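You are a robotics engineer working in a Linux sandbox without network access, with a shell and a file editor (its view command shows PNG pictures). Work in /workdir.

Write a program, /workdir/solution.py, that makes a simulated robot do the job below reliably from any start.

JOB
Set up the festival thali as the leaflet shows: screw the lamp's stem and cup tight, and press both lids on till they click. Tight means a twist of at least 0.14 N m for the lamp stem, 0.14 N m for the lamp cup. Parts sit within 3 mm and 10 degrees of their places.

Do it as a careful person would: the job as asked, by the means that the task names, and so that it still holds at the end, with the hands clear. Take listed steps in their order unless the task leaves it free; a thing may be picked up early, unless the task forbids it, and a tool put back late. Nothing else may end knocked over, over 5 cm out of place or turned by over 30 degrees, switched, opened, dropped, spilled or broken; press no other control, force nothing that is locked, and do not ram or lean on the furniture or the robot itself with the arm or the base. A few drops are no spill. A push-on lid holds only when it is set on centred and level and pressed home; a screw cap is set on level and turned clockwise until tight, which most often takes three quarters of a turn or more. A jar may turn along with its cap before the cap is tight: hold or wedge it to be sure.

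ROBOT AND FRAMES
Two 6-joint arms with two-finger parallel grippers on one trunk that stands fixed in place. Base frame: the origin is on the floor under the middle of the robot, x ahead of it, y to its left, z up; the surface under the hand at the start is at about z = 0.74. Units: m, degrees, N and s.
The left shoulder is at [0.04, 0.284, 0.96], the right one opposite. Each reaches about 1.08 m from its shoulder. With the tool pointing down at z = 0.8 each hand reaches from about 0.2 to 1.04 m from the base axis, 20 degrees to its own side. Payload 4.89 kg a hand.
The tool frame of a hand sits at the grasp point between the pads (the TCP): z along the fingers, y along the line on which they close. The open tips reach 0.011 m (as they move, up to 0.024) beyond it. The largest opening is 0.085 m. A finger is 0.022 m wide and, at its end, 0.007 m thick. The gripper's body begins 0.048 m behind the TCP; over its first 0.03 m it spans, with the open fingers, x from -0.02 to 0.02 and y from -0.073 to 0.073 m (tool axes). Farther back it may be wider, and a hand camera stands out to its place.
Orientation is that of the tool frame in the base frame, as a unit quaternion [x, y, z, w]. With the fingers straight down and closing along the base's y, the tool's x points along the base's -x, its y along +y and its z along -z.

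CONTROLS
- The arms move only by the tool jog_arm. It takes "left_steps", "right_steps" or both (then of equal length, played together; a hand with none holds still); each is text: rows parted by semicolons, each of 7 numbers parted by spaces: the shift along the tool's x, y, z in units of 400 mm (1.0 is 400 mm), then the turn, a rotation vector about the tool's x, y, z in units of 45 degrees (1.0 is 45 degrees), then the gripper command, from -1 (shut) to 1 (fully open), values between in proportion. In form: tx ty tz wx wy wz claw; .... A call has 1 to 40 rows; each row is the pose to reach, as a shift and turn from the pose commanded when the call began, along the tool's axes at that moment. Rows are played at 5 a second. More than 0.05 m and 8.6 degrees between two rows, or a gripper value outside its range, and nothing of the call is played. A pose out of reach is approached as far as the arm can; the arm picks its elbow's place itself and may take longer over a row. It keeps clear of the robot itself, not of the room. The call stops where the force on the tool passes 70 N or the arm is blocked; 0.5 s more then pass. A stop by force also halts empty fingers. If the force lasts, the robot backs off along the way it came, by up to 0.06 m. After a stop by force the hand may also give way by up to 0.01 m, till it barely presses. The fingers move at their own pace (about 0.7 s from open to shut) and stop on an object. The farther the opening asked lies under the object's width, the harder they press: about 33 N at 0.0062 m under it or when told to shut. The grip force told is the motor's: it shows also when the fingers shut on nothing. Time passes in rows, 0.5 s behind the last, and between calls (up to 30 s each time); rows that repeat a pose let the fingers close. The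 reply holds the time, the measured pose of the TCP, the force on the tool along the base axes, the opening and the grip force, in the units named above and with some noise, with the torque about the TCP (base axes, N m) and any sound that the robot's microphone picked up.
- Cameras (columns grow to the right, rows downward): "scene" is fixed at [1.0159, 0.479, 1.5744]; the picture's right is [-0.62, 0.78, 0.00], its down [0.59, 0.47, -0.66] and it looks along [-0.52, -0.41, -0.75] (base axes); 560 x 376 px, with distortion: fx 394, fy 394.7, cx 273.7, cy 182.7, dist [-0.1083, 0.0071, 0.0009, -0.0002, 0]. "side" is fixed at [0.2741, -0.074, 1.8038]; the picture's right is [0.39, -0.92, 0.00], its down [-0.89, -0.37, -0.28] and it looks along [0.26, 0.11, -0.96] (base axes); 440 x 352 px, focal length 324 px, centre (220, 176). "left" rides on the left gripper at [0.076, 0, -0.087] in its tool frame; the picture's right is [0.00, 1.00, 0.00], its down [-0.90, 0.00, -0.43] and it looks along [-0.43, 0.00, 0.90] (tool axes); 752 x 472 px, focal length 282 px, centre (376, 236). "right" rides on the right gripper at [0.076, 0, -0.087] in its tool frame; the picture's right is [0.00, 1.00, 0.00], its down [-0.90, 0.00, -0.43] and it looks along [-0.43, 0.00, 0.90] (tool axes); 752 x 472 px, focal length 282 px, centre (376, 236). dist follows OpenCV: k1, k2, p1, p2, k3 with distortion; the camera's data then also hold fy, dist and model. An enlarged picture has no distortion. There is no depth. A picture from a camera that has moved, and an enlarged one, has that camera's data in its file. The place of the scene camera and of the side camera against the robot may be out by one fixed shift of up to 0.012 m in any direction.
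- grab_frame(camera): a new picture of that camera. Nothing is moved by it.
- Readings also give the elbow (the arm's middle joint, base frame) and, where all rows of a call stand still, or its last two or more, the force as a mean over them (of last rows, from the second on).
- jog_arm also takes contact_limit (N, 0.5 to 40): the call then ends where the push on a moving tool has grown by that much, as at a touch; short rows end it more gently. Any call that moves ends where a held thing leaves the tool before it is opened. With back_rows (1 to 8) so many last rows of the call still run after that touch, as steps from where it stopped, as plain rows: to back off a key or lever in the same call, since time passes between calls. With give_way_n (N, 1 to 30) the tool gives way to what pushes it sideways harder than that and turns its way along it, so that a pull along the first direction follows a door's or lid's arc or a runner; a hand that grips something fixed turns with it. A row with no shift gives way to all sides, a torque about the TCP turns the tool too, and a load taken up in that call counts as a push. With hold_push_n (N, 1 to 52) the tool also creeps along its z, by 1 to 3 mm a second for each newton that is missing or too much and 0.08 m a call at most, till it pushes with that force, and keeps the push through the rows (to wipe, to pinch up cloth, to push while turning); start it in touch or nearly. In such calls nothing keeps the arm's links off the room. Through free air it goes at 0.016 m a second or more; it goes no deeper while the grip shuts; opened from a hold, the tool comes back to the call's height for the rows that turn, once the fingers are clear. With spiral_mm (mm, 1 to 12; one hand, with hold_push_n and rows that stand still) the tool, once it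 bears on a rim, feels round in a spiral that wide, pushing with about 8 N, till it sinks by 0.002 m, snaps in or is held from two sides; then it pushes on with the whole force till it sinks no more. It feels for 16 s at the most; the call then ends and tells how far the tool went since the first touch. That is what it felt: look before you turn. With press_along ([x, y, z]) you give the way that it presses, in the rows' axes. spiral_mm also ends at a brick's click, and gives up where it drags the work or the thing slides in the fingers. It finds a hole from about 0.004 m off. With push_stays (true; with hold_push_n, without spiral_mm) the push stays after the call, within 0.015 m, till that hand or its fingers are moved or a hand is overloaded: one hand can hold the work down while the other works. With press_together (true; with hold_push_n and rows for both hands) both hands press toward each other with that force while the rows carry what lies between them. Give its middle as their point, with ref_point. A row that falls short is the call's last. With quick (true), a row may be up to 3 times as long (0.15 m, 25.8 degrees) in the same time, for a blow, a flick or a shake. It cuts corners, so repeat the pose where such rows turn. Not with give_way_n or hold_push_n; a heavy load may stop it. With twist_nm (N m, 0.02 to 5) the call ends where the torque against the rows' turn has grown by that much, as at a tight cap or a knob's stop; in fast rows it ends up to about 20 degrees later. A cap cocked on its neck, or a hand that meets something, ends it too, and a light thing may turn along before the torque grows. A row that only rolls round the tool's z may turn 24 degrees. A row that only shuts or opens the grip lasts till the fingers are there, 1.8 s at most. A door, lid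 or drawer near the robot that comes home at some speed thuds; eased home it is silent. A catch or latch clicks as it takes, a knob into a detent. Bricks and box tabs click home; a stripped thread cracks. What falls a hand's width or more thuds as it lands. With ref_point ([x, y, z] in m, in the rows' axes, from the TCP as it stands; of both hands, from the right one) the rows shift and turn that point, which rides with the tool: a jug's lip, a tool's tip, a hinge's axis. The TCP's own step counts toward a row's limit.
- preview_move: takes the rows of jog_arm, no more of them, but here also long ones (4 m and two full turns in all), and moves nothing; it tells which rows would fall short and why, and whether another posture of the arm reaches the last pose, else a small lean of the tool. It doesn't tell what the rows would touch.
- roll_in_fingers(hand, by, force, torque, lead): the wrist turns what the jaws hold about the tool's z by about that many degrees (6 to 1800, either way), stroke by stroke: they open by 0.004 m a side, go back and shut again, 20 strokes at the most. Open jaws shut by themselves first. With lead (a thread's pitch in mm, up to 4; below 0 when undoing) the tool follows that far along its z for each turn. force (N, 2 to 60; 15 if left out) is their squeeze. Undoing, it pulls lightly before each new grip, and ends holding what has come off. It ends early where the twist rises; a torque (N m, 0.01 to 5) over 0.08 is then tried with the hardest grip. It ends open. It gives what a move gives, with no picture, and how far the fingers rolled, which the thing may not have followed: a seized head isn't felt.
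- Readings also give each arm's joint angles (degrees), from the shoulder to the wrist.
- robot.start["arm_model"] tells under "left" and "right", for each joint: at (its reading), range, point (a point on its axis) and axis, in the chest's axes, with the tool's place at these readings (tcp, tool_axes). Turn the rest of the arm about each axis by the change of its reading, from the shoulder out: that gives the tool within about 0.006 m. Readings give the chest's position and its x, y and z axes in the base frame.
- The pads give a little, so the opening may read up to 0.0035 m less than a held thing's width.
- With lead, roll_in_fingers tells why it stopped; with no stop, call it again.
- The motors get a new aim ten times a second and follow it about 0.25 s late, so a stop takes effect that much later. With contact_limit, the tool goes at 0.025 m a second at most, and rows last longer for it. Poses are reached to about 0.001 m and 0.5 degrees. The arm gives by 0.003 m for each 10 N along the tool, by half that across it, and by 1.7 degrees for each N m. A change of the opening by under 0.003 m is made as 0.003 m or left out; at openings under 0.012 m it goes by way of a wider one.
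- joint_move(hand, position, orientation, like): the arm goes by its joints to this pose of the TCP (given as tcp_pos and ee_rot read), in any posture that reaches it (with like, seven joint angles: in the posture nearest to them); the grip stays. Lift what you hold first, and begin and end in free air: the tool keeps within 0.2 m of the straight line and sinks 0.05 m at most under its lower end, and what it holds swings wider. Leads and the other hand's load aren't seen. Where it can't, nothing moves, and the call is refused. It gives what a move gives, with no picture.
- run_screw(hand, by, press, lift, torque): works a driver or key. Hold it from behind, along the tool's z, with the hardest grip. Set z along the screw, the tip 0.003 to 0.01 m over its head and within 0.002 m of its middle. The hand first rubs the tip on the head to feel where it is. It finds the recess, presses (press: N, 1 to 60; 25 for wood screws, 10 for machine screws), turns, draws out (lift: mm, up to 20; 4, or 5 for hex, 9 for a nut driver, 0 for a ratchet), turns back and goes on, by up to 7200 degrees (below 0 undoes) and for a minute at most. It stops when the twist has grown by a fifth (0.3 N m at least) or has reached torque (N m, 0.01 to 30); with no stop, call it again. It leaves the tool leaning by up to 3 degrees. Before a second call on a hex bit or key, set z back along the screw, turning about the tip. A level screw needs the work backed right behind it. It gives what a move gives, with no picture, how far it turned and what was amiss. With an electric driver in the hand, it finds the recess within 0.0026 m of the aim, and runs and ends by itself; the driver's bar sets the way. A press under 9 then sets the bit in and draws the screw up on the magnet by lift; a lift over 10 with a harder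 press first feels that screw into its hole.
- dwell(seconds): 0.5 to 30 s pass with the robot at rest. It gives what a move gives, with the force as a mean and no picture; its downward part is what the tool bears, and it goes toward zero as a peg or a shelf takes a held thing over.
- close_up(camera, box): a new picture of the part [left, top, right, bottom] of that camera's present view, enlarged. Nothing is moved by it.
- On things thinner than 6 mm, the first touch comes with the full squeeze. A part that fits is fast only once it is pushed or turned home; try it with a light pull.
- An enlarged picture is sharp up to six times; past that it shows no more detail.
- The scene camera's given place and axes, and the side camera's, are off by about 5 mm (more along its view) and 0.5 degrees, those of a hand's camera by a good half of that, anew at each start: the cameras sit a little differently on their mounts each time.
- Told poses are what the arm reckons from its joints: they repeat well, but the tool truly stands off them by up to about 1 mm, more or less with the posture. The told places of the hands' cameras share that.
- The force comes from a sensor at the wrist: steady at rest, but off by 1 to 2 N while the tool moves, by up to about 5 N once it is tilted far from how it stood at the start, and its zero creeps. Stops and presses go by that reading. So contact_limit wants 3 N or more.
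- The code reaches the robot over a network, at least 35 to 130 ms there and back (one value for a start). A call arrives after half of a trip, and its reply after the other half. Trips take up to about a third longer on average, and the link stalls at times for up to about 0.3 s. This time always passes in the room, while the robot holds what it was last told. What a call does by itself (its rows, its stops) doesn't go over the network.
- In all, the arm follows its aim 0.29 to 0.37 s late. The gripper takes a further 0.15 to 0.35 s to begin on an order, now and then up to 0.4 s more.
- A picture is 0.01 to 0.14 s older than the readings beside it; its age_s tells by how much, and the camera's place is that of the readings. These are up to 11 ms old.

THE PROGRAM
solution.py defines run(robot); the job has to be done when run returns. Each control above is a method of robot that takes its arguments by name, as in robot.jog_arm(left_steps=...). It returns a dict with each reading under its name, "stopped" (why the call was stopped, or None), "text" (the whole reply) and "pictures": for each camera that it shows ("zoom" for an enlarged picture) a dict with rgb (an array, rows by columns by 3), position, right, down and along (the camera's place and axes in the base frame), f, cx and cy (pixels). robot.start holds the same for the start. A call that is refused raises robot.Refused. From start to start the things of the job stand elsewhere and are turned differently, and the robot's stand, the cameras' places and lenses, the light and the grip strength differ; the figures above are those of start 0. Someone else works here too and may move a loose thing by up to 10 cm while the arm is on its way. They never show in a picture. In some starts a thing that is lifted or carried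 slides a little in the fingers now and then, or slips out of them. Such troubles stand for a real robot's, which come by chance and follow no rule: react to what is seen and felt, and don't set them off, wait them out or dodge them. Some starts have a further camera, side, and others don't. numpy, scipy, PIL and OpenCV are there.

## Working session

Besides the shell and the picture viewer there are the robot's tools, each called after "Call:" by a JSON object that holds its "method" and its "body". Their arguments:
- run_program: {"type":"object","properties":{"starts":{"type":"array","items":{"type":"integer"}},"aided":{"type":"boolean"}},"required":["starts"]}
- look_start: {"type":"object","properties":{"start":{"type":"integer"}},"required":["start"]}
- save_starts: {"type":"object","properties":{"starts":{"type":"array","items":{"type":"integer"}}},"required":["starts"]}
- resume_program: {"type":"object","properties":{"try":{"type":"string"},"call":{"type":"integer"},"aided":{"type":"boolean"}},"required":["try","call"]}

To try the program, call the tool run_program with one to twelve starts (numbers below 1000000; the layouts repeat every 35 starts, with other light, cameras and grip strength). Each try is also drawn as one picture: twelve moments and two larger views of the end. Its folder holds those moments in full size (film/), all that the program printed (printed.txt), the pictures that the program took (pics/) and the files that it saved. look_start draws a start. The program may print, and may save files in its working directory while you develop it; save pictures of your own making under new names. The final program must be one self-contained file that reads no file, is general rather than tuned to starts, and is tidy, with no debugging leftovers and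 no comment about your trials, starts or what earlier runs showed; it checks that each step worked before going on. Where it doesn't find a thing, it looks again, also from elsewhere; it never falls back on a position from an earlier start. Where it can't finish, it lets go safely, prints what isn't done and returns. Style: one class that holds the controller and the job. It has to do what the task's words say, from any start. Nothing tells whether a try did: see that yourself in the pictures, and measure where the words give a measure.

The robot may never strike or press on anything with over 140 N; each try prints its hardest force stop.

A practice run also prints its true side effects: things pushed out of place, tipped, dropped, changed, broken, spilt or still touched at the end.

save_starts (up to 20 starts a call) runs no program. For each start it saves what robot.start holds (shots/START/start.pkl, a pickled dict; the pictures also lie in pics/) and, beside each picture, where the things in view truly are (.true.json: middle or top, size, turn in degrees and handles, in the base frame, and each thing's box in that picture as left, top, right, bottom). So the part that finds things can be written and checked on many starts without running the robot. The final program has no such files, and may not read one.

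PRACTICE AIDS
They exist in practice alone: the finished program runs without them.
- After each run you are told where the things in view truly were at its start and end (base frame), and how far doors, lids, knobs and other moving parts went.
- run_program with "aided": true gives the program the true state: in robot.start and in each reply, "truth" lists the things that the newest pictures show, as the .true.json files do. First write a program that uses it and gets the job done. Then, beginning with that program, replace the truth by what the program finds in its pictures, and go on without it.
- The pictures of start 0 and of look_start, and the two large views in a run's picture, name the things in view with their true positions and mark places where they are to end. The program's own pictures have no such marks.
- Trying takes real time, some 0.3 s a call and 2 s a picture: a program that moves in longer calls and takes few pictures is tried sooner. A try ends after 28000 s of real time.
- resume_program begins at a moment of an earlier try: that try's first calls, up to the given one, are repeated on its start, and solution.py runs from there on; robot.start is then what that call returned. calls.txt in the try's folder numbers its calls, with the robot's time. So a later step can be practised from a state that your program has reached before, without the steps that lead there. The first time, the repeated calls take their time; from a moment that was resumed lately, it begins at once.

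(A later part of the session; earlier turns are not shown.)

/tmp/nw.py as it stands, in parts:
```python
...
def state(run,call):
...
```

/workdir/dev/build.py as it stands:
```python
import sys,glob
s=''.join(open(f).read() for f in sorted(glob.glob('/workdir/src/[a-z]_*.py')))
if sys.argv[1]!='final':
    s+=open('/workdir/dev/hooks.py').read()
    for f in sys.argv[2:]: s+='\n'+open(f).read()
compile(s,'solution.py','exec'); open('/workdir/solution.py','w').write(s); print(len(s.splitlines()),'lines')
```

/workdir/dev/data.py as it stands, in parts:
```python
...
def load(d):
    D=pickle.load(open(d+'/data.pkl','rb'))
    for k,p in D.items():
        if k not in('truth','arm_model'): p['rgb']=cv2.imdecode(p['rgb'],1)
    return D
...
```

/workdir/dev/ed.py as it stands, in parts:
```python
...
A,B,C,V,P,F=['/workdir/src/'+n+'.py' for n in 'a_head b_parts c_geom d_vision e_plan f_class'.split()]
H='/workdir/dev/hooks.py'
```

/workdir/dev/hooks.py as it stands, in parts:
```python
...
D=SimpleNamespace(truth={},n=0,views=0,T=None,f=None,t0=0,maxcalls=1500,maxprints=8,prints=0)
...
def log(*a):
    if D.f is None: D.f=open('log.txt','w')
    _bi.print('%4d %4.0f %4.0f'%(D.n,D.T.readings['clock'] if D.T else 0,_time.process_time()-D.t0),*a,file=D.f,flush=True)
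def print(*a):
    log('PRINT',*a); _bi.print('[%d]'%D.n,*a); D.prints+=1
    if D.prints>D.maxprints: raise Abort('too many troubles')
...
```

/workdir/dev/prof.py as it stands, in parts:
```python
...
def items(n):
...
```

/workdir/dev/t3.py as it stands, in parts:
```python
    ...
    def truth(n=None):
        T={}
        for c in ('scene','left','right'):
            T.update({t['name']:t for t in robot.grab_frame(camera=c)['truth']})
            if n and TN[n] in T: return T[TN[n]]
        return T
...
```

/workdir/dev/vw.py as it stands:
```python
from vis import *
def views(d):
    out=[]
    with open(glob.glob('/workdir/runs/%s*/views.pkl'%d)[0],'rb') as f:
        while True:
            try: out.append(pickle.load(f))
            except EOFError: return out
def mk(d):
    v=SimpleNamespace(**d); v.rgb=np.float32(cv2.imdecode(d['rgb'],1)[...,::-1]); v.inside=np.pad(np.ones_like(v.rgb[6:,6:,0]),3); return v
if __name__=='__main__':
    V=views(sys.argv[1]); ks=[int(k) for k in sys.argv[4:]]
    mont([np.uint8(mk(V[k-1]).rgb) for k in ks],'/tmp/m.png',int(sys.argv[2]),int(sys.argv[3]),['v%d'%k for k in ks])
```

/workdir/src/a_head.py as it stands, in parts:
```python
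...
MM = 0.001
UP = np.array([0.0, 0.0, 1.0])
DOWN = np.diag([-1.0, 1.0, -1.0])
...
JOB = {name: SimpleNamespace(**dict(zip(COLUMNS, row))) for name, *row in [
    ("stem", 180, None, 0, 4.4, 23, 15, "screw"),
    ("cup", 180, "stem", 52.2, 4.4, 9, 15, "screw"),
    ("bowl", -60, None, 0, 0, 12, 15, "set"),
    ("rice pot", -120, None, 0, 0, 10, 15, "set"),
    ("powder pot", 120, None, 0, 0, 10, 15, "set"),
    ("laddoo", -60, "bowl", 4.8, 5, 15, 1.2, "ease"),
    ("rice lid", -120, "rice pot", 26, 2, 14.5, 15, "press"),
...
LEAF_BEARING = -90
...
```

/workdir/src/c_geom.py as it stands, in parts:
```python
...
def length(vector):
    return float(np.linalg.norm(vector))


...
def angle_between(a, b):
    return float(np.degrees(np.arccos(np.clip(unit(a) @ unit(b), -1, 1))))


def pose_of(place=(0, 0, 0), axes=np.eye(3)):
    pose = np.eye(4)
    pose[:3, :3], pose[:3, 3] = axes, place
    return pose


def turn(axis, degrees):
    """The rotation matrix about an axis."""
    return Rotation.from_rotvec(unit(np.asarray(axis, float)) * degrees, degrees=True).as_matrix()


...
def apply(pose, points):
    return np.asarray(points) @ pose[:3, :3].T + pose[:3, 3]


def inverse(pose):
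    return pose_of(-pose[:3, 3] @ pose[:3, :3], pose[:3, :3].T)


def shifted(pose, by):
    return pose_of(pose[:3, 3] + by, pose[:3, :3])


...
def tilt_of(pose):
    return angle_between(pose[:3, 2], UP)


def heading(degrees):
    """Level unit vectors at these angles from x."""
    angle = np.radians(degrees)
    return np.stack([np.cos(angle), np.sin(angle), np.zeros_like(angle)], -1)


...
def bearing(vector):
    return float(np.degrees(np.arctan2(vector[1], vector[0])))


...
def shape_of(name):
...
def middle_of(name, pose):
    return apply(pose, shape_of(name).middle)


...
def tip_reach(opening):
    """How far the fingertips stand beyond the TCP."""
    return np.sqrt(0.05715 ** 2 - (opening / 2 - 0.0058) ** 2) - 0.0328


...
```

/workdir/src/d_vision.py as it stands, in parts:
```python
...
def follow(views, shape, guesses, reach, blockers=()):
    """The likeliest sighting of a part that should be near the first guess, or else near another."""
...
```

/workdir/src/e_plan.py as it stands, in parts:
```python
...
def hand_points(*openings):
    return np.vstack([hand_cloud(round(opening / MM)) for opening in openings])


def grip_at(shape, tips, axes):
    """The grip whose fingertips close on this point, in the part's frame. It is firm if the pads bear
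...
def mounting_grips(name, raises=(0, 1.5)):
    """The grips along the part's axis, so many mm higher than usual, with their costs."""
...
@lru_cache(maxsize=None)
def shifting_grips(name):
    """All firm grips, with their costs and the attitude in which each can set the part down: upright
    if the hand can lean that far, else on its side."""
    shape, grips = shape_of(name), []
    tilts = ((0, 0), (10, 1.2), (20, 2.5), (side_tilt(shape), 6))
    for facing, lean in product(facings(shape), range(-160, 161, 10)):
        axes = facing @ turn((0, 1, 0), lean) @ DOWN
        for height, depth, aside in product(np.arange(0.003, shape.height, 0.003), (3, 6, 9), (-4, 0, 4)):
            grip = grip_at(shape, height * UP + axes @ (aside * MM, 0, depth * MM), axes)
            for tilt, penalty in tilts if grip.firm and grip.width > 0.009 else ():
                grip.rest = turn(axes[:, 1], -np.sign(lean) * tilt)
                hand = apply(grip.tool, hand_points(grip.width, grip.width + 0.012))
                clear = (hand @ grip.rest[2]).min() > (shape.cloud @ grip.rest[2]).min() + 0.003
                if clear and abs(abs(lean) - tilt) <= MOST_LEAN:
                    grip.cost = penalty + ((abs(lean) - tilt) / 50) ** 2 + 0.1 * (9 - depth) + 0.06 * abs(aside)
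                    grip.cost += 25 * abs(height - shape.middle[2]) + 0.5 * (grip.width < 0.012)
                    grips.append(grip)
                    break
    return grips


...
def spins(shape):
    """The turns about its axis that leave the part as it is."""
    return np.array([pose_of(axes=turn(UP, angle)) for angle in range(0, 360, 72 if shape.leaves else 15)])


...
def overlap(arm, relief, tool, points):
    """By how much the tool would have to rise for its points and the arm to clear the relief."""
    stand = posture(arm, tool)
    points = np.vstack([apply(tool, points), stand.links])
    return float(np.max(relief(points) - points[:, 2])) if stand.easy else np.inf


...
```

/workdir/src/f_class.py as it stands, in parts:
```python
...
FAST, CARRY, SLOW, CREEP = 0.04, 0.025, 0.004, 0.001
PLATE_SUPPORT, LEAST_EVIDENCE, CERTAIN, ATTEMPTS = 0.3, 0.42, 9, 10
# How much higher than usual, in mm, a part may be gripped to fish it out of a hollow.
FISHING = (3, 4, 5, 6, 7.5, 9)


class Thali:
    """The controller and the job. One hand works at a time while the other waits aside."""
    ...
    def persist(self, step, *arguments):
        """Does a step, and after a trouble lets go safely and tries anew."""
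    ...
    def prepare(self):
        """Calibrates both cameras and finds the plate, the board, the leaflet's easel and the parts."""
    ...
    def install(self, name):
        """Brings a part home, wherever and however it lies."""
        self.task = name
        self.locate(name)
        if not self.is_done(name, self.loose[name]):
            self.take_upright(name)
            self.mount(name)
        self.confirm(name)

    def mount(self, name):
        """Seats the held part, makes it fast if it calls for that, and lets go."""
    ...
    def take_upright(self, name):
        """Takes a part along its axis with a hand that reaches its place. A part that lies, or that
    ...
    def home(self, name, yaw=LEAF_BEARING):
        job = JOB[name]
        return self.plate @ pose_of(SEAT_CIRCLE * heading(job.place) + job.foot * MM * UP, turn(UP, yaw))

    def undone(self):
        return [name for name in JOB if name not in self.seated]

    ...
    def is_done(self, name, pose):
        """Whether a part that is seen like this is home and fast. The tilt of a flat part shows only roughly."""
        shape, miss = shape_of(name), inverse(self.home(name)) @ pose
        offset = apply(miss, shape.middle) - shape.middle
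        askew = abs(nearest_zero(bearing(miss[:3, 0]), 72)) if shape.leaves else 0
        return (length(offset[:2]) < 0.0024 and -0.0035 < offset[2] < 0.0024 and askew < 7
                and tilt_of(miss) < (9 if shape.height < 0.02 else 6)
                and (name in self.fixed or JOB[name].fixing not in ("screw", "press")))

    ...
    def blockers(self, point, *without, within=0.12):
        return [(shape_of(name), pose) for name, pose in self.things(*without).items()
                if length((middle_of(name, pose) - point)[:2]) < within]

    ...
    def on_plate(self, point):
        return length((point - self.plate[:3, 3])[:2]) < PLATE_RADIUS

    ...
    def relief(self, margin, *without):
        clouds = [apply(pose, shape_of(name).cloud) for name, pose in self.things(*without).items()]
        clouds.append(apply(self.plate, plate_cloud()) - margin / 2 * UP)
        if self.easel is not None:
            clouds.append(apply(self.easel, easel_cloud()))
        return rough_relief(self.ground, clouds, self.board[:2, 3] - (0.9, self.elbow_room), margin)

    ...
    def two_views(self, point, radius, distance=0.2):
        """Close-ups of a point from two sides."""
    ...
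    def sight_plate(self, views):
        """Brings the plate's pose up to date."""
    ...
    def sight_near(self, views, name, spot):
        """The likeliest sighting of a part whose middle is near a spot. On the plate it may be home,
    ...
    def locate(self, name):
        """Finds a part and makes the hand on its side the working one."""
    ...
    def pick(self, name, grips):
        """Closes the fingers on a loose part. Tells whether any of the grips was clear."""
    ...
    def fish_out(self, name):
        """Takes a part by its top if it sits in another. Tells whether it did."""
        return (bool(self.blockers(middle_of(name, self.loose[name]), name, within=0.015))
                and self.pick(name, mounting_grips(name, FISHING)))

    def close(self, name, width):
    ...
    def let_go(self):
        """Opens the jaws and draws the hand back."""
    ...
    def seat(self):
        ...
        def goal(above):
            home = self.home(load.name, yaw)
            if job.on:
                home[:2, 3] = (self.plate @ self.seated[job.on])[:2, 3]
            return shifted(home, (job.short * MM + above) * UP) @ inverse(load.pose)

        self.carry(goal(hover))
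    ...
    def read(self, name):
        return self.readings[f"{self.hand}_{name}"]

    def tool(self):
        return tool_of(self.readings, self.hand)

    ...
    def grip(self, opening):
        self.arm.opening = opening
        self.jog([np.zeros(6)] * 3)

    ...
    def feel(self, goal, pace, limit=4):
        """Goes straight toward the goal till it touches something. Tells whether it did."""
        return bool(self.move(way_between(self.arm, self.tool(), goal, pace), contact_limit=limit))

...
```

View /tmp/m.png

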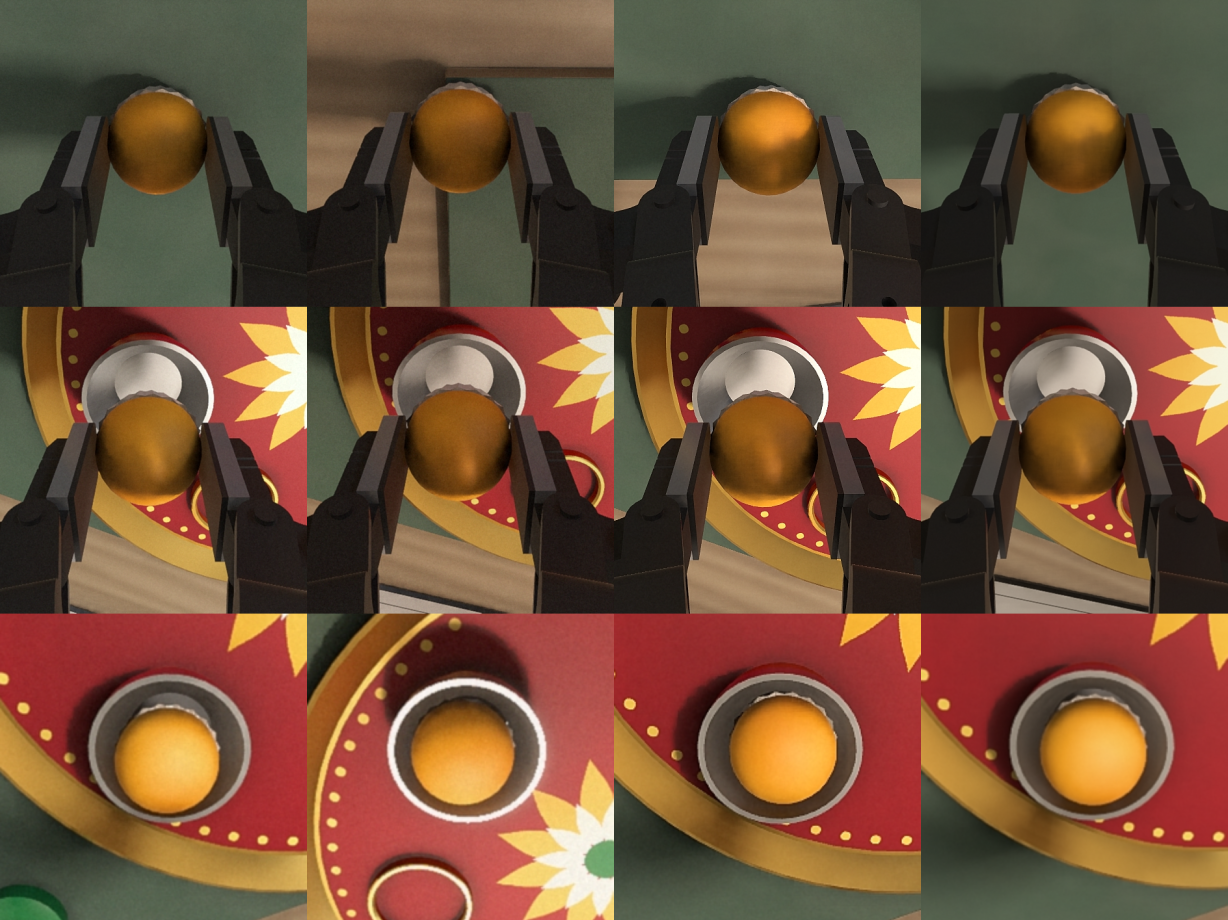

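```bash
cd /workdir
cat > dev/x5.py <<'E'
D.maxprints=60; D.maxcalls=2600; D.var='A'
_lg=Thali.let_go
def _lg2(s):
    if D.var=='P' and s.load and s.load.name=='laddoo' and s.on_plate(s.tool()[:3,3]):
        load,s.load=s.load,None; w=s.read('gripper_width')
        s.grip(w+0.0045); s.grip(w+0.0008); log('PAT',w,s.read('gripper_width'),s.read('finger_force')); s.grip(w+0.0045); s.load=load
    _lg(s)
Thali.let_go=_lg2
def main(T):
    T.prepare(); T.persist(T.install,'bowl'); res={}
    def cycle():
        T.locate('laddoo') if 'laddoo' not in T.loose or T.attempt or not res else None
        T.take_upright('laddoo'); T.mount('laddoo'); y=T.tool()[:3,1]; x=T.tool()[:3,0]
        m=middle_of('laddoo',T.home('laddoo')); V=T.two_views(m,0.095); T.sight_plate(V)
        s=T.sight_near(V,'laddoo',m); T.loose['laddoo']=s.pose
        b=follow(V,shape_of('bowl'),[T.plate@T.seated['bowl']],0.002,T.blockers(m,'bowl')); T.seated['bowl']=inverse(T.plate)@b.pose
        o=(middle_of('laddoo',s.pose)-middle_of('bowl',b.pose))*1e3
        res.setdefault(D.var,[]).append('%.1f/%.1f'%(o@y,o@x)); log('RES',D.var,o@y,o@x)
    for i in range(9):
        D.var='ABP'[i%3]; JOB['laddoo'].short=2.6 if D.var=='B' else 5
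        T.persist(cycle)
    _bi.print({k:' '.join(v) for k,v in res.items()})
E
python3 dev/build.py dev dev/x5.py
```

```text
2117 lines
```

Call:
{"method": "run_program", "body": {"starts": [352,350,364,148,61], "aided": true}}

```text
start 352: the program ran to its end; ended at 1203 s after 706 calls; force stops 0; side effects: none; picture: runs/042_start352/film.png
truly, at the start (base frame, m): tea light middle [0.377, -0.43, 0.748], turned -114.0 degrees; powder pot middle [0.528, -0.265, 0.765], turned -123.0 degrees; rice pot middle [0.35, 0.414, 0.761], turned -99.0 degrees; copper urn middle [0.707, -0.248, 0.773], turned -100.0 degrees; leaf crown middle [0.343, 0.344, 0.762], turned -94.0 degrees; model coconut middle [0.541, -0.187, 0.775], turned -116.0 degrees; hand bell middle [0.61, -0.353, 0.787], turned 79.0 degrees; sweet bowl middle [0.441, 0.226, 0.76], turned 63.0 degrees; laddoo sweet middle [0.43, -0.305, 0.767], turned 139.0 degrees; lamp stem middle [0.447, 0.296, 0.764], turned -171.0 degrees; lamp cup middle [0.525, 0.305, 0.758], turned -90.0 degrees; powder pot lid middle [0.636, 0.335, 0.762], turned -93.0 degrees; rice pot lid middle [0.638, -0.157, 0.762], turned -4.0 degrees; thali plate middle [0.535, 0.02, 0.757], turned -90.0 degrees; green project board middle [0.525, 0.02, 0.744], turned -90.0 degrees; thali leaflet middle [0.868, 0.052, 0.873], turned -91.0 degrees
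truly, at the end (base frame, m): tea light middle [0.377, -0.43, 0.748], turned -114.0 degrees; powder pot middle [0.528, -0.265, 0.765], turned -123.0 degrees; rice pot middle [0.35, 0.414, 0.761], turned -99.0 degrees; copper urn middle [0.708, -0.248, 0.773], turned -100.0 degrees; leaf crown middle [0.343, 0.344, 0.762], turned -94.0 degrees; model coconut middle [0.541, -0.187, 0.775], turned -116.0 degrees; hand bell middle [0.61, -0.353, 0.787], turned 79.0 degrees; sweet bowl middle [0.578, -0.055, 0.765], turned -18.0 degrees; laddoo sweet middle [0.579, -0.054, 0.777], turned -7.0 degrees; lamp stem middle [0.447, 0.296, 0.764], turned -171.0 degrees; lamp cup middle [0.525, 0.305, 0.758], turned -90.0 degrees; powder pot lid middle [0.636, 0.335, 0.762], turned -93.0 degrees; rice pot lid middle [0.638, -0.157, 0.762], turned -4.0 degrees; thali plate middle [0.535, 0.02, 0.757], turned -90.0 degrees; green project board middle [0.525, 0.02, 0.744], turned -90.0 degrees; thali leaflet middle [0.868, 0.052, 0.873], turned -91.0 degrees
[518] bowl: it slipped out of the fingers
{'A': '0.0/-1.4 0.4/0.4 0.5/-2.3', 'B': '-0.1/-0.7 -0.7/-0.8 0.1/-0.3', 'P': '-0.4/0.5 0.2/1.3 0.1/-1.0'}

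start 350: the program ran to its end; ended at 1269 s after 675 calls; force stops 0; side effects: none; picture: runs/042_start350/film.png
truly, at the start (base frame, m): tea light middle [0.742, -0.258, 0.755], turned -157.0 degrees; powder pot middle [0.633, -0.287, 0.765], turned 175.0 degrees; rice pot middle [0.755, 0.301, 0.76], turned -98.0 degrees; copper urn middle [0.535, -0.165, 0.778], turned 98.0 degrees; leaf crown middle [0.475, 0.308, 0.771], turned 98.0 degrees; model coconut middle [0.628, -0.165, 0.775], turned -180.0 degrees; hand bell middle [0.634, -0.403, 0.782], turned 101.0 degrees; sweet bowl middle [0.431, 0.207, 0.76], turned -94.0 degrees; laddoo sweet middle [0.43, -0.374, 0.767], turned -54.0 degrees; lamp stem middle [0.571, 0.452, 0.755], turned 69.0 degrees; lamp cup middle [0.67, 0.217, 0.758], turned -85.0 degrees; powder pot lid middle [0.635, 0.289, 0.762], turned -102.0 degrees; rice pot lid middle [0.733, -0.187, 0.762], turned 54.0 degrees; thali plate middle [0.585, 0.02, 0.757], turned -90.0 degrees; green project board middle [0.575, 0.02, 0.744], turned -90.0 degrees; thali leaflet middle [0.896, 0.033, 0.873], turned -88.0 degrees
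truly, at the end (base frame, m): tea light middle [0.743, -0.258, 0.754], turned -157.0 degrees; powder pot middle [0.633, -0.287, 0.765], turned 175.0 degrees; rice pot middle [0.755, 0.301, 0.76], turned -99.0 degrees; copper urn middle [0.535, -0.165, 0.778], turned 98.0 degrees; leaf crown middle [0.475, 0.308, 0.771], turned 98.0 degrees; model coconut middle [0.576, -0.219, 0.766], turned 143.0 degrees; hand bell middle [0.634, -0.404, 0.782], turned 102.0 degrees; sweet bowl middle [0.627, -0.054, 0.765], turned -110.0 degrees; laddoo sweet middle [0.626, -0.053, 0.777], turned 125.0 degrees; lamp stem middle [0.571, 0.452, 0.755], turned 69.0 degrees; lamp cup middle [0.67, 0.217, 0.758], turned -85.0 degrees; powder pot lid middle [0.635, 0.289, 0.762], turned -102.0 degrees; rice pot lid middle [0.733, -0.187, 0.762], turned 54.0 degrees; thali plate middle [0.584, 0.02, 0.757], turned -90.0 degrees; green project board middle [0.575, 0.02, 0.744], turned -90.0 degrees; thali leaflet middle [0.896, 0.033, 0.873], turned -88.0 degrees
{'A': '-0.5/0.1 -0.6/0.9 0.5/-1.6', 'B': '-0.7/0.7 -0.3/-0.5 0.8/-1.5', 'P': '-0.4/-0.7 0.2/0.2 1.7/-0.0'}

start 364: the program ran to its end; ended at 1300 s after 772 calls; force stops 0; side effects: none; picture: runs/042_start364/film.png
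truly, at the start (base frame, m): tea light middle [0.558, -0.166, 0.755], turned 43.0 degrees; powder pot middle [0.652, -0.428, 0.756], turned -177.0 degrees; rice pot middle [0.644, 0.414, 0.765], turned -21.0 degrees; copper urn middle [0.619, -0.297, 0.778], turned 39.0 degrees; leaf crown middle [0.851, 0.348, 0.771], turned -90.0 degrees; model coconut middle [0.725, -0.311, 0.775], turned -99.0 degrees; hand bell middle [0.689, -0.154, 0.787], turned 172.0 degrees; sweet bowl middle [0.554, 0.451, 0.757], turned 71.0 degrees; laddoo sweet middle [0.853, -0.113, 0.767], turned -41.0 degrees; lamp stem middle [0.555, 0.382, 0.758], turned 155.0 degrees; lamp cup middle [0.629, 0.336, 0.758], turned 171.0 degrees; powder pot lid middle [0.676, 0.484, 0.758], turned 129.0 degrees; rice pot lid middle [0.86, -0.288, 0.762], turned 34.0 degrees; thali plate middle [0.735, 0.07, 0.757], turned -90.0 degrees; green project board middle [0.725, 0.07, 0.744], turned -90.0 degrees
truly, at the end (base frame, m): tea light middle [0.557, -0.166, 0.754], turned 43.0 degrees; powder pot middle [0.652, -0.428, 0.756], turned -177.0 degrees; rice pot middle [0.644, 0.414, 0.765], turned -21.0 degrees; copper urn middle [0.619, -0.297, 0.778], turned 39.0 degrees; leaf crown middle [0.851, 0.348, 0.771], turned -90.0 degrees; model coconut middle [0.725, -0.311, 0.775], turned -99.0 degrees; hand bell middle [0.689, -0.154, 0.787], turned 172.0 degrees; sweet bowl middle [0.778, -0.005, 0.765], turned 72.0 degrees; laddoo sweet middle [0.78, -0.005, 0.777], turned 161.0 degrees; lamp stem middle [0.555, 0.382, 0.758], turned 155.0 degrees; lamp cup middle [0.629, 0.336, 0.758], turned 171.0 degrees; powder pot lid middle [0.676, 0.485, 0.758], turned 129.0 degrees; rice pot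 lid middle [0.86, -0.288, 0.762], turned 34.0 degrees; thali plate middle [0.735, 0.07, 0.757], turned -90.0 degrees; green project board middle [0.725, 0.07, 0.744], turned -90.0 degrees; thali leaflet middle [1.055, 0.048, 0.873], turned -81.0 degrees
[383] bowl: it slipped out of the fingers
[665] bowl: it slipped out of the fingers
{'A': '0.7/-0.4 -0.4/-0.2 0.1/-1.2', 'B': '-1.0/-0.5 0.5/-0.4 -0.3/-0.9', 'P': '-0.5/-0.6 1.1/-0.6 -1.3/-1.4'}

start 148: the program crashed; ended at 623 s after 284 calls; force stops 0; side effects: none; picture: runs/042_start148/film.png
truly, at the start (base frame, m): tea light middle [0.585, -0.347, 0.748], turned -143.0 degrees; powder pot middle [0.476, -0.209, 0.765], turned 169.0 degrees; rice pot middle [0.729, 0.5, 0.765], turned 104.0 degrees; copper urn middle [0.715, -0.085, 0.778], turned -90.0 degrees; leaf crown middle [0.464, 0.358, 0.771], turned -176.0 degrees; model coconut middle [0.74, -0.16, 0.775], turned 5.0 degrees; hand bell middle [0.714, -0.269, 0.787], turned 80.0 degrees; sweet bowl middle [0.498, 0.569, 0.751], turned -121.0 degrees; laddoo sweet middle [0.591, -0.133, 0.767], turned -58.0 degrees; lamp stem middle [0.803, 0.453, 0.758], turned 21.0 degrees; lamp cup middle [0.55, 0.345, 0.758], turned 107.0 degrees; powder pot lid middle [0.496, 0.464, 0.762], turned -170.0 degrees; rice pot lid middle [0.604, -0.268, 0.762], turned 6.0 degrees; thali plate middle [0.635, 0.12, 0.757], turned -90.0 degrees; green project board middle [0.625, 0.12, 0.744], turned -90.0 degrees; thali leaflet middle [0.956, 0.111, 0.873], turned -106.0 degrees
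truly, at the end (base frame, m): tea light middle [0.585, -0.347, 0.748], turned -143.0 degrees; powder pot middle [0.476, -0.209, 0.765], turned 169.0 degrees; rice pot middle [0.729, 0.5, 0.765], turned 104.0 degrees; copper urn middle [0.715, -0.085, 0.778], turned -90.0 degrees; leaf crown middle [0.464, 0.358, 0.771], turned -176.0 degrees; model coconut middle [0.74, -0.16, 0.775], turned 5.0 degrees; hand bell middle [0.714, -0.269, 0.787], turned 80.0 degrees; sweet bowl middle [0.678, 0.046, 0.765], turned -148.0 degrees; laddoo sweet middle [0.681, 0.048, 0.777], turned -15.0 degrees; lamp stem middle [0.803, 0.453, 0.758], turned 21.0 degrees; lamp cup middle [0.55, 0.345, 0.758], turned 107.0 degrees; powder pot lid middle [0.496, 0.464, 0.762], turned -170.0 degrees; rice pot lid middle [0.604, -0.268, 0.762], turned 6.0 degrees; thali plate middle [0.635, 0.12, 0.757], turned -90.0 degrees; green project board middle [0.625, 0.12, 0.744], turned -90.0 degrees; thali leaflet middle [0.956, 0.111, 0.873], turned -106.0 degrees
[174] bowl: it slipped out of the fingers
[187] bowl: no grip is clear
[199] bowl: no grip is clear
[211] bowl: no grip is clear
[223] bowl: no grip is clear
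[235] bowl: it has moved
[248] bowl: no grip is clear
[260] bowl: no grip is clear
[271] bowl: it has moved
[284] bowl: no grip is clear
Traceback (most recent call last):
  File "solution.py", line 2090, in run
    try: main(D.T)
         ~~~~^^^^^
  File "solution.py", line 2116, in main
    T.persist(cycle)
    ~~~~~~~~~^^^^^^^
  File "solution.py", line 1155, in persist
    raise RuntimeError(f"{ATTEMPTS} attempts failed")
RuntimeError: 10 attempts failed

start 61: the program ran to its end; ended at 1118 s after 671 calls; force stops 0; side effects: none; picture: runs/042_start61/film.png
truly, at the start (base frame, m): tea light middle [0.5, -0.082, 0.753], turned -130.0 degrees; powder pot middle [0.508, -0.244, 0.763], turned -27.0 degrees; rice pot middle [0.734, 0.265, 0.765], turned -15.0 degrees; copper urn middle [0.589, -0.316, 0.778], turned 17.0 degrees; leaf crown middle [0.584, 0.556, 0.762], turned 177.0 degrees; model coconut middle [0.667, -0.119, 0.775], turned 10.0 degrees; hand bell middle [0.699, -0.349, 0.782], turned 30.0 degrees; sweet bowl middle [0.761, 0.463, 0.76], turned 177.0 degrees; laddoo sweet middle [0.766, -0.297, 0.767], turned 98.0 degrees; lamp stem middle [0.669, 0.482, 0.759], turned 147.0 degrees; lamp cup middle [0.63, 0.265, 0.758], turned -139.0 degrees; powder pot lid middle [0.845, 0.405, 0.759], turned -52.0 degrees; rice pot lid middle [0.621, -0.178, 0.762], turned -98.0 degrees; thali plate middle [0.685, 0.07, 0.757], turned -90.0 degrees; green project board middle [0.675, 0.07, 0.744], turned -90.0 degrees
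truly, at the end (base frame, m): tea light middle [0.5, -0.082, 0.753], turned -130.0 degrees; powder pot middle [0.507, -0.244, 0.763], turned -26.0 degrees; rice pot middle [0.734, 0.265, 0.765], turned -15.0 degrees; copper urn middle [0.589, -0.316, 0.778], turned 17.0 degrees; leaf crown middle [0.584, 0.556, 0.762], turned 177.0 degrees; model coconut middle [0.667, -0.119, 0.775], turned 10.0 degrees; hand bell middle [0.699, -0.349, 0.782], turned 31.0 degrees; sweet bowl middle [0.728, -0.004, 0.765], turned 152.0 degrees; laddoo sweet middle [0.73, -0.004, 0.777], turned -93.0 degrees; lamp stem middle [0.67, 0.482, 0.759], turned 147.0 degrees; lamp cup middle [0.63, 0.265, 0.758], turned -139.0 degrees; powder pot lid middle [0.845, 0.405, 0.759], turned -53.0 degrees; rice pot lid middle [0.621, -0.178, 0.762], turned -98.0 degrees; thali plate middle [0.685, 0.07, 0.757], turned -90.0 degrees; green project board middle [0.675, 0.07, 0.744], turned -90.0 degrees; thali leaflet middle [1.018, 0.085, 0.873], turned -91.0 degrees
{'A': '-0.9/-1.4 0.7/-0.4 0.8/-1.3', 'B': '-1.1/0.0 0.2/-0.9 -1.2/-1.0', 'P': '-0.5/-1.4 -0.4/-0.9 0.0/-1.5'}
```

```bash
cd /workdir; awk '$1>=135 && $1<=188' runs/042_start148/log.txt | grep -v "jog {'contact_limit': [5-9]\.[0-9]" | cut -c1-5,16-165 | sed 's/  */ /g' | tail -42; grep -h PAT runs/042*/log.txt | cut -c16- | tr '\n' ';'
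```

```text
 136 jog {'contact_limit': 3} [678.2 45.2 804.8] F [-0.1, 0.4, 0.2] w 0.0352 4.4 | | 
 137 jog {'contact_limit': 3} [677.2 45.3 801.7] F [0.0, 0.1, 0.2] w 0.0352 4.2 | | 
 137 lowered [-0.6 -0.1 -0.2] True
 144 plate [634.8 119.7 755. ] yaw 0.16 tilt 0.00 s0.92
 144 rec laddoo v59 e0.72 p1.51 ev0.82 sure 4 [678.7 45.6 775.5] tilt 0 err [ 0.7 0.6 -1.5] true tilt 0
 144 rec laddoo v59 e0.85 p1.48 ev0.92 sure 4 [677.7 45.1 778.7] tilt 0 err [-0.3 0.1 1.7] true tilt 0
 144 fol laddoo v59 e0.86 p1.47 ev1.02 sure 3 [677.7 45.1 778.7] tilt 0 err [-0.3 0.1 1.7] true tilt 0
 144 fol bowl v59 e0.77 p-0.23 ev0.75 sure 3 [677.9 45.3 766.7] tilt 0 err [-0.1 -0.7 1.7] true tilt 0
 144 RES A -0.10077197377523209 0.3099086230478318
 144 inspect right laddoo
 148 rec laddoo v61 e0.73 p1.49 ev0.83 sure 4 [678.2 45.2 776.5] tilt 0 err [ 0.2 0.2 -0.5] true tilt 0
 148 rec laddoo v61 e0.86 p1.47 ev0.94 sure 4 [677.5 45.1 778.5] tilt 0 err [-0.5 0.1 1.5] true tilt 0
 148 fol laddoo v61 e0.87 p1.51 ev1.04 sure 3 [677.5 45.1 778.5] tilt 0 err [-0.5 0.1 1.5] true tilt 0
 148 grip None
 148 grip lean 0 slope 0.00 w 34.7 open 40 twist 27 phi 0 rest None
 153 fol laddoo v62 e0.87 p1.57 ev1.05 sure 3 [678. 45. 777.3] tilt 0 err [0. 0. 0.3] true tilt 0
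 154 jog {'contact_limit': 5} [677.9 45.3 802. ] F [-0.2, -0.2, 0.9] w 0.0396 0.1 | | 
 171 closed 0.032 5.0 for 34.7
 172 fol laddoo v63 e0.66 p1.64 ev0.71 sure 3 [677.8 44.7 777.4] tilt 0 err [-0.2 -0.3 0.4] true tilt 0
 172 held [-0.1 -0.3 42.3] lean 0.1 bias -1.0
 172 set_aside right
 174 PRINT bowl: it slipped out of the fingers
 174 let_go_safely right
 176 survey right right
 178 inspect right laddoo
 182 rec laddoo v66 e0.41 p1.37 ev0.35 UNSURE 6 [684.4 50.2 773.1] tilt 94 err [ 3.4 2.2 -3.9] true tilt 95
 182 rec laddoo v66 e0.65 p1.54 ev0.59 sure 6 [680.7 48.1 778.3] tilt 93 err [-0.3 0.1 1.3] true tilt 95
 182 grip None
 182 grip None
 182 grip None
 183 inspect left laddoo
 187 rec laddoo v68 e0.71 p1.57 ev0.81 sure 6 [681. 47.6 775.7] tilt 94 err [ 0. -0.4 -1.3] true tilt 95
 187 rec laddoo v68 e0.76 p1.58 ev0.75 sure 6 [680.9 47.7 776.6] tilt 94 err [-0.1 -0.3 -0.4] true tilt 95
 187 fol laddoo v68 e0.44 p0.38 ev0.13 UNSURE 3 [679.4 46.6 782.6] tilt 0 err [-1.6 -1.4 5.6] true tilt 95
 187 grip None
 187 grip None
 187 grip None
 187 PRINT bowl: no grip is clear
 187 let_go_safely left
 187 survey left right
PAT 0.0351 0.0356 0.0;PAT 0.0351 0.0356 0.0;PAT 0.0356 0.0359 0.1;PAT 0.0352 0.0355 0.0;PAT 0.0355 0.0367 0.1;PAT 0.0352 0.0355 0.1;PAT 0.0353 0.0359 0.0;PAT 0.0353 0.0357 0.2;PAT 0.0353 0.0357 0.0;PAT 0.0352 0.0358 0.1;PAT 0.0352 0.0355 0.1;PAT 0.0352 0.0358 0.0;
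```

```bash
cd /workdir; mkdir -p dev/src_v3 && cp src/*.py dev/src_v3/
grep -h -B12 "RES B" runs/042*/log.txt | grep lowered | cut -c16- | tr -s ' ' | tr '\n' ';'; echo; grep -h -A8 "grip None" runs/042*/log.txt | grep -h "closed\|slipped" | cut -c16- | tr -s ' ' | sed 's/closed//' | tr '\n' ';'; echo; cat dev/ed.py
cat > /tmp/e.py <<'E'
import sys; sys.path.insert(0,'/workdir/dev')
def sub(p,a,b):
    s=open(p).read(); assert s.count(a)==1,(s.count(a),a); open(p,'w').write(s.replace(a,b))
F='/workdir/src/f_class.py'; P='/workdir/src/e_plan.py'
import glob
J=[f for f in glob.glob('/workdir/src/*.py') if '("laddoo", -60' in open(f).read()][0]
sub(J,'("laddoo", -60, "bowl", 4.8, 5, 15, 1.2, "ease")','("laddoo", -60, "bowl", 4.8, 3.5, 15, 1.2, "ease")')
sub(F,'''        if not self.is_done(name, self.loose[name]):
            self.take_upright''','''        if not self.is_done(name, self.loose[name]) and not self.nudge(name):
            self.take_upright''')
sub(F,'''    def undone(self):''','''    def aim(self, name, yaw=LEAF_BEARING):
        """The part's home, moved into line with the part that carries it."""
        home = self.home(name, yaw)
        if JOB[name].on in self.seated:
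            home[:2, 3] = middle_of(JOB[name].on, self.plate @ self.seated[JOB[name].on])[:2]
        return home

    def undone(self):''')
sub(F,'''        return (length(offset[:2]) < 0.0024 and -0.0035 < offset[2] < 0.0024 and askew < 7
''','''        out_of_line = length((middle_of(name, pose) - self.aim(name)[:3, 3])[:2])
        return (max(length(offset[:2]), out_of_line) < 0.0024 and -0.0035 < offset[2] < 0.0024 and askew < 7
''')
sub(F,'''            home = self.home(load.name, yaw)
            if job.on:
                home[:2, 3] = (self.plate @ self.seated[job.on])[:2, 3]
            return shifted(home, (job.short * MM + above) * UP) @ inverse(load.pose)
''','''            return shifted(self.aim(load.name, yaw), (job.short * MM + above) * UP) @ inverse(load.pose)
''')
sub(F,'''                and self.pick(name, mounting_grips(name, FISHING)))
''','''                and (self.pick(name, mounting_grips(name, HIGH)) or self.pick(name, shifting_grips(name, SHALLOW))))

    def nudge(self, name):
        """Slides a part to the middle of its hollow, if it stands there off centre. Tells whether it did."""
        miss = inverse(self.aim(name)) @ self.loose[name]
        near = JOB[name].fixing == "ease" and length(miss[:3, 3]) < 0.005 and tilt_of(miss) < 9
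        if not near or self.attempt > 3 or not self.pick(name, mounting_grips(name, HIGH)):
            return False
        way = self.aim(name)[:3, 3] - middle_of(name, self.tool() @ self.load.pose)
        self.feel(shifted(self.tool(), way * (1, 1, 0)), CREEP, limit=3)
        self.let_go()
        return True
''')
sub(F,'''# How much higher than usual, in mm, a part may be gripped to fish it out of a hollow.
FISHING = (3, 4, 5, 6, 7.5, 9)
''','''# For a part in a hollow, in mm: how much higher than usual it may be gripped, and how far beyond its axis
# the fingertips go if it lies.
HIGH, SHALLOW = (3, 4, 5, 6, 7.5, 9), (1.5, 0, -1, -2)
''')
sub(P,'''def shifting_grips(name):
    """All firm grips, with their costs and the attitude in which each can set the part down: upright
    if the hand can lean that far, else on its side."""''','''def shifting_grips(name, depths=(3, 6, 9)):
    """All firm grips whose fingertips go so many mm beyond the part's axis, with their costs and the
    attitude in which each can set the part down: upright if the hand can lean that far, else on its side."""''')
sub(P,"0.003), (3, 6, 9), (-4, 0, 4))","0.003), depths, (-4, 0, 4))")
E
python3 /tmp/e.py && cat /tmp/nw.py 2>/dev/null | head -30
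```

```text
 lowered [-0.4 -0.7 1.1] True; lowered [-0. -0.1 0.8] True; lowered [-0.2 0.6 1.3] True; lowered [0.2 0.3 1.2] True; lowered [0.1 0.2 1.2] True; lowered [0.4 0.5 1.2] True; lowered [-0.4 -0.7 0.2] True; lowered [0.3 0.7 0.2] True; lowered [ 0.3 -0.1 -0. ] True; lowered [ 0.1 -0.8 1. ] True; lowered [0.4 0.1 0.5] True; lowered [ 0.5 -0.4 0.5] True;
  0.032 5.0 for 34.7;  0.0335 3.0 for 34.7;  0.0333 2.5 for 34.7;  0.0328 3.5 for 34.7;  0.0335 2.8 for 34.7;  0.0335 3.1 for 34.7;  0.0333 3.6 for 34.7;  0.0333 3.2 for 34.7;  0.0333 2.6 for 34.7;  0.0337 3.0 for 34.7;  0.0337 3.5 for 34.7;  0.034 2.9 for 34.7;  0.0337 3.6 for 34.7;  0.0325 2.7 for 34.0;  0.034 2.5 for 34.7;  0.0328 2.6 for 34.7;  0.0328 2.9 for 34.7;  0.0332 3.4 for 34.7;  0.0328 3.9 for 34.7;  0.0332 3.9 for 34.7;  0.0319 2.1 for 34.7;  0.0315 3.8 for 33.8;  0.0357 3.6 for 36.3;  0.0328 3.7 for 34.7;  0.0332 3.6 for 34.7;  0.0328 3.7 for 34.7;  0.0328 3.4 for 34.7;  0.032 4.1 for 34.0;  0.0314 2.9 for 34.0;  0.0314 3.0 for 34.0;  0.032 3.1 for 34.7;  0.0326 2.6 for 34.7;  0.0307 2.5 for 34.0;  0.0333 2.5 for 34.7;  0.0326 2.5 for 34.7;

def sub(path, old, new, count=1):
    s=open(path).read(); assert s.count(old)>=1, (path, old[:70]); open(path,'w').write(s.replace(old,new,count))
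def between(path, start, end, new):
    s=open(path).read(); a=s.index(start); b=s.index(end,a+1); open(path,'w').write(s[:a]+new+s[b:])
A,B,C,V,P,F=['/workdir/src/'+n+'.py' for n in 'a_head b_parts c_geom d_vision e_plan f_class'.split()]
H='/workdir/dev/hooks.py'
import sys,pickle,numpy as np,glob
from types import SimpleNamespace
np.set_printoptions(precision=3,suppress=True,linewidth=200)
src=''.join(open(f).read() for f in sorted(glob.glob('/workdir/src/[a-z]_*.py')))
exec(src)
def state(run,call):
    T=Thali(SimpleNamespace(start=pickle.load(open('/workdir/shots/0/start.pkl','rb')),Refused=KeyError))
    with open('/workdir/runs/%s/states.pkl'%run,'rb') as f:
        while True:
            try: n,s=pickle.load(f)
            except EOFError: break
            if n<=call: vars(T).update(s)
    V=[]
    with open('/workdir/runs/%s/views.pkl'%run,'rb') as f:
        while True:
            try: v=pickle.load(f)
            except EOFError: break
            if v['call']<=call: V.append(v)
    T.tool=lambda: V[-1]['tool']; T.read=lambda n: 0.085
    return T
if __name__=='__main__':
    T=state('030_start122',305)
    grip,tool,opening=T.plan_grip('rice pot',mounting_grips('rice pot'))
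    print(tool,opening); relief=T.relief(0.008)
    for back in np.arange(0.02,0.1,0.01):
        before=shifted(tool,-back*tool[:3,2]); o=overlap(T.arm,relief,before,hand_points(opening)); print(back,o,posture(T.arm,before).easy)
        if o<0: break
    start=T.tool(); print(start, posture(T.arm,start).twist)
    poses=[start,*way_between(T.arm,start,before,0.015)]
    print(np.array([*heights_needed(T.arm,T.relief(0.018),poses,hand_points(0.085,opening))]))
```

```bash
cd /workdir
cat > dev/x6.py <<'E'
D.maxprints=30; D.maxcalls=2600; RESUME=('042_start148',176)
def main(T):
    T.persist(T.install,'laddoo')
E
cat > dev/x7.py <<'E'
D.maxprints=40; D.maxcalls=2600; D.off=np.zeros(3)
_aim=Thali.aim
Thali.aim=lambda s,n,*a: shifted(_aim(s,n,*a),D.off)
def main(T):
    T.prepare(); T.persist(T.install,'bowl'); T.persist(T.install,'laddoo'); res=[]
    T.loose['laddoo']=T.plate@T.seated.pop('laddoo')
    def cycle():
        ok=T.nudge('laddoo')
        m=middle_of('laddoo',T.home('laddoo')); V=T.two_views(m,0.095); T.sight_plate(V)
        s=T.sight_near(V,'laddoo',m); T.loose['laddoo']=s.pose
        b=follow(V,shape_of('bowl'),[T.plate@T.seated['bowl']],0.002,T.blockers(m,'bowl'))
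        o=(middle_of('laddoo',s.pose)-middle_of('bowl',b.pose))*1e3
        res.append('%s%.1f t%d%s'%('out ' if D.off.any() else 'in ',length(o[:2]),D.truth['laddoo sweet']['tilt'],'' if ok else ' NO')); log('RES',res[-1])
    for i in range(12):
        D.off=heading(i*33.0)*0.0026*(i%2==0)
        T.persist(cycle)
    _bi.print('; '.join(res))
E
python3 dev/build.py dev dev/x6.py
```

```text
2115 lines
```

Call:
{"method": "resume_program", "body": {"try": "042_start148", "call": 176, "aided": true}}

```text
start 148: the program crashed; ended at 691 s after 113 calls; force stops 0; side effects: none; picture: runs/043_start148/film.png
truly, at the start (base frame, m): tea light middle [0.585, -0.347, 0.748], turned -143.0 degrees; powder pot middle [0.476, -0.209, 0.765], turned 169.0 degrees; rice pot middle [0.729, 0.5, 0.765], turned 104.0 degrees; copper urn middle [0.715, -0.085, 0.778], turned -90.0 degrees; leaf crown middle [0.464, 0.358, 0.771], turned -176.0 degrees; model coconut middle [0.74, -0.16, 0.775], turned 5.0 degrees; hand bell middle [0.714, -0.269, 0.787], turned 80.0 degrees; sweet bowl middle [0.498, 0.569, 0.751], turned -121.0 degrees; laddoo sweet middle [0.591, -0.133, 0.767], turned -58.0 degrees; lamp stem middle [0.803, 0.453, 0.758], turned 21.0 degrees; lamp cup middle [0.55, 0.345, 0.758], turned 107.0 degrees; powder pot lid middle [0.496, 0.464, 0.762], turned -170.0 degrees; rice pot lid middle [0.604, -0.268, 0.762], turned 6.0 degrees; thali plate middle [0.635, 0.12, 0.757], turned -90.0 degrees; green project board middle [0.625, 0.12, 0.744], turned -90.0 degrees; thali leaflet middle [0.956, 0.111, 0.873], turned -106.0 degrees
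truly, at the end (base frame, m): tea light middle [0.585, -0.347, 0.748], turned -143.0 degrees; powder pot middle [0.476, -0.209, 0.765], turned 169.0 degrees; rice pot middle [0.729, 0.5, 0.765], turned 104.0 degrees; copper urn middle [0.715, -0.085, 0.778], turned -90.0 degrees; leaf crown middle [0.464, 0.358, 0.771], turned -176.0 degrees; model coconut middle [0.74, -0.16, 0.775], turned 5.0 degrees; hand bell middle [0.714, -0.269, 0.787], turned 80.0 degrees; sweet bowl middle [0.678, 0.046, 0.765], turned -148.0 degrees; laddoo sweet middle [0.681, 0.048, 0.777], turned -15.0 degrees; lamp stem middle [0.803, 0.453, 0.758], turned 21.0 degrees; lamp cup middle [0.55, 0.345, 0.758], turned 107.0 degrees; powder pot lid middle [0.496, 0.464, 0.762], turned -170.0 degrees; rice pot lid middle [0.604, -0.268, 0.762], turned 6.0 degrees; thali plate middle [0.635, 0.12, 0.757], turned -90.0 degrees; green project board middle [0.625, 0.12, 0.744], turned -90.0 degrees; thali leaflet middle [0.956, 0.111, 0.873], turned -106.0 degrees
[182] laddoo: it is not home
[193] laddoo: no grip is clear
[205] laddoo: no grip is clear
[217] laddoo: no grip is clear
[229] laddoo: no grip is clear
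[241] laddoo: no grip is clear
[253] laddoo: no grip is clear
[265] laddoo: no grip is clear
[277] laddoo: no grip is clear
[289] laddoo: no grip is clear
Traceback (most recent call last):
  File "solution.py", line 2107, in run
    try: main(D.T)
         ~~~~^^^^^
  File "solution.py", line 2115, in main
    T.persist(T.install,'laddoo')
    ~~~~~~~~~^^^^^^^^^^^^^^^^^^^^
  File "solution.py", line 1156, in persist
    raise RuntimeError(f"{ATTEMPTS} attempts failed")
RuntimeError: 10 attempts failed
```

```bash
cd /workdir && cp /tmp/nw.py dev/nw.py && cat > /tmp/q.py <<'E'
import sys; sys.path.insert(0,'/workdir/dev')
from nw import *
T=state('043_start148',205); T.hand='right'; n='laddoo'; pose=T.loose[n]; sh=shape_of(n)
print('mid rel bowl foot',(middle_of(n,pose)-(T.plate@T.seated['bowl'])[:3,3])*1e3,tilt_of(pose))
pose = pose_of(pose[:3, 3], turn(UP, bearing(pose[:3, 2])) @ turn((0, 1, 0), tilt_of(pose)))
rel=T.relief(0.0012,n); G=shifting_grips(n,SHALLOW); print(len(G)); R=[]
for g in G:
    for t in pose@spins(sh)@g.tool:
        if angle_between(t[:3,2],-UP)<35: R.append((round(overlap(T.arm,rel,t,hand_points(g.width,g.width+.005))*1e3,1),round(angle_between(t[:3,2],-UP)),round(g.width*1e3,1),(apply(g.tool,(0,0,tip_reach(g.width)))*1e3).round(1).tolist()))
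print(*sorted(R)[:6],sep='\n')
ax=turn((0,1,0),90)@DOWN
for d in (0,-1,-2,-3,-4): print(d,[(h,getattr(g,'firm'),round(g.width*1e3,1)) for h in (12,15,18) for g in [grip_at(sh,h*MM*UP+ax@(0,0,d*MM),ax)]])
E
python3 /tmp/q.py; python3 dev/vw.py 043_start148 2 400 7 8
```

```text
mid rel bowl foot [ 3.406  2.093 20.243] 94.10581214236748
1324
(2.7, 6, np.float64(36.3), [-2.0, 0.0, 20.7])
(2.7, 6, np.float64(36.3), [2.0, 0.0, 20.7])
(2.9, 6, np.float64(36.3), [-1.7, 0.0, 18.8])
(2.9, 6, np.float64(36.3), [1.7, 0.0, 18.8])
(3.2, 6, np.float64(35.2), [-2.0, 0.0, 26.7])
(3.2, 6, np.float64(36.3), [-1.3, 0.0, 16.7])
0 [(12, np.True_, np.float64(36.3)), (15, np.True_, np.float64(36.3)), (18, np.True_, np.float64(36.3))]
-1 [(12, np.False_, np.float64(36.3)), (15, np.False_, np.float64(36.3)), (18, np.False_, np.float64(36.3))]
-2 [(12, np.False_, np.float64(35.8)), (15, np.False_, np.float64(35.8)), (18, np.False_, np.float64(35.8))]
-3 [(12, np.False_, np.float64(35.8)), (15, np.False_, np.float64(35.8)), (18, np.False_, np.float64(35.8))]
-4 [(12, np.False_, np.float64(34.8)), (15, np.False_, np.float64(34.8)), (18, np.False_, np.float64(34.8))]
```

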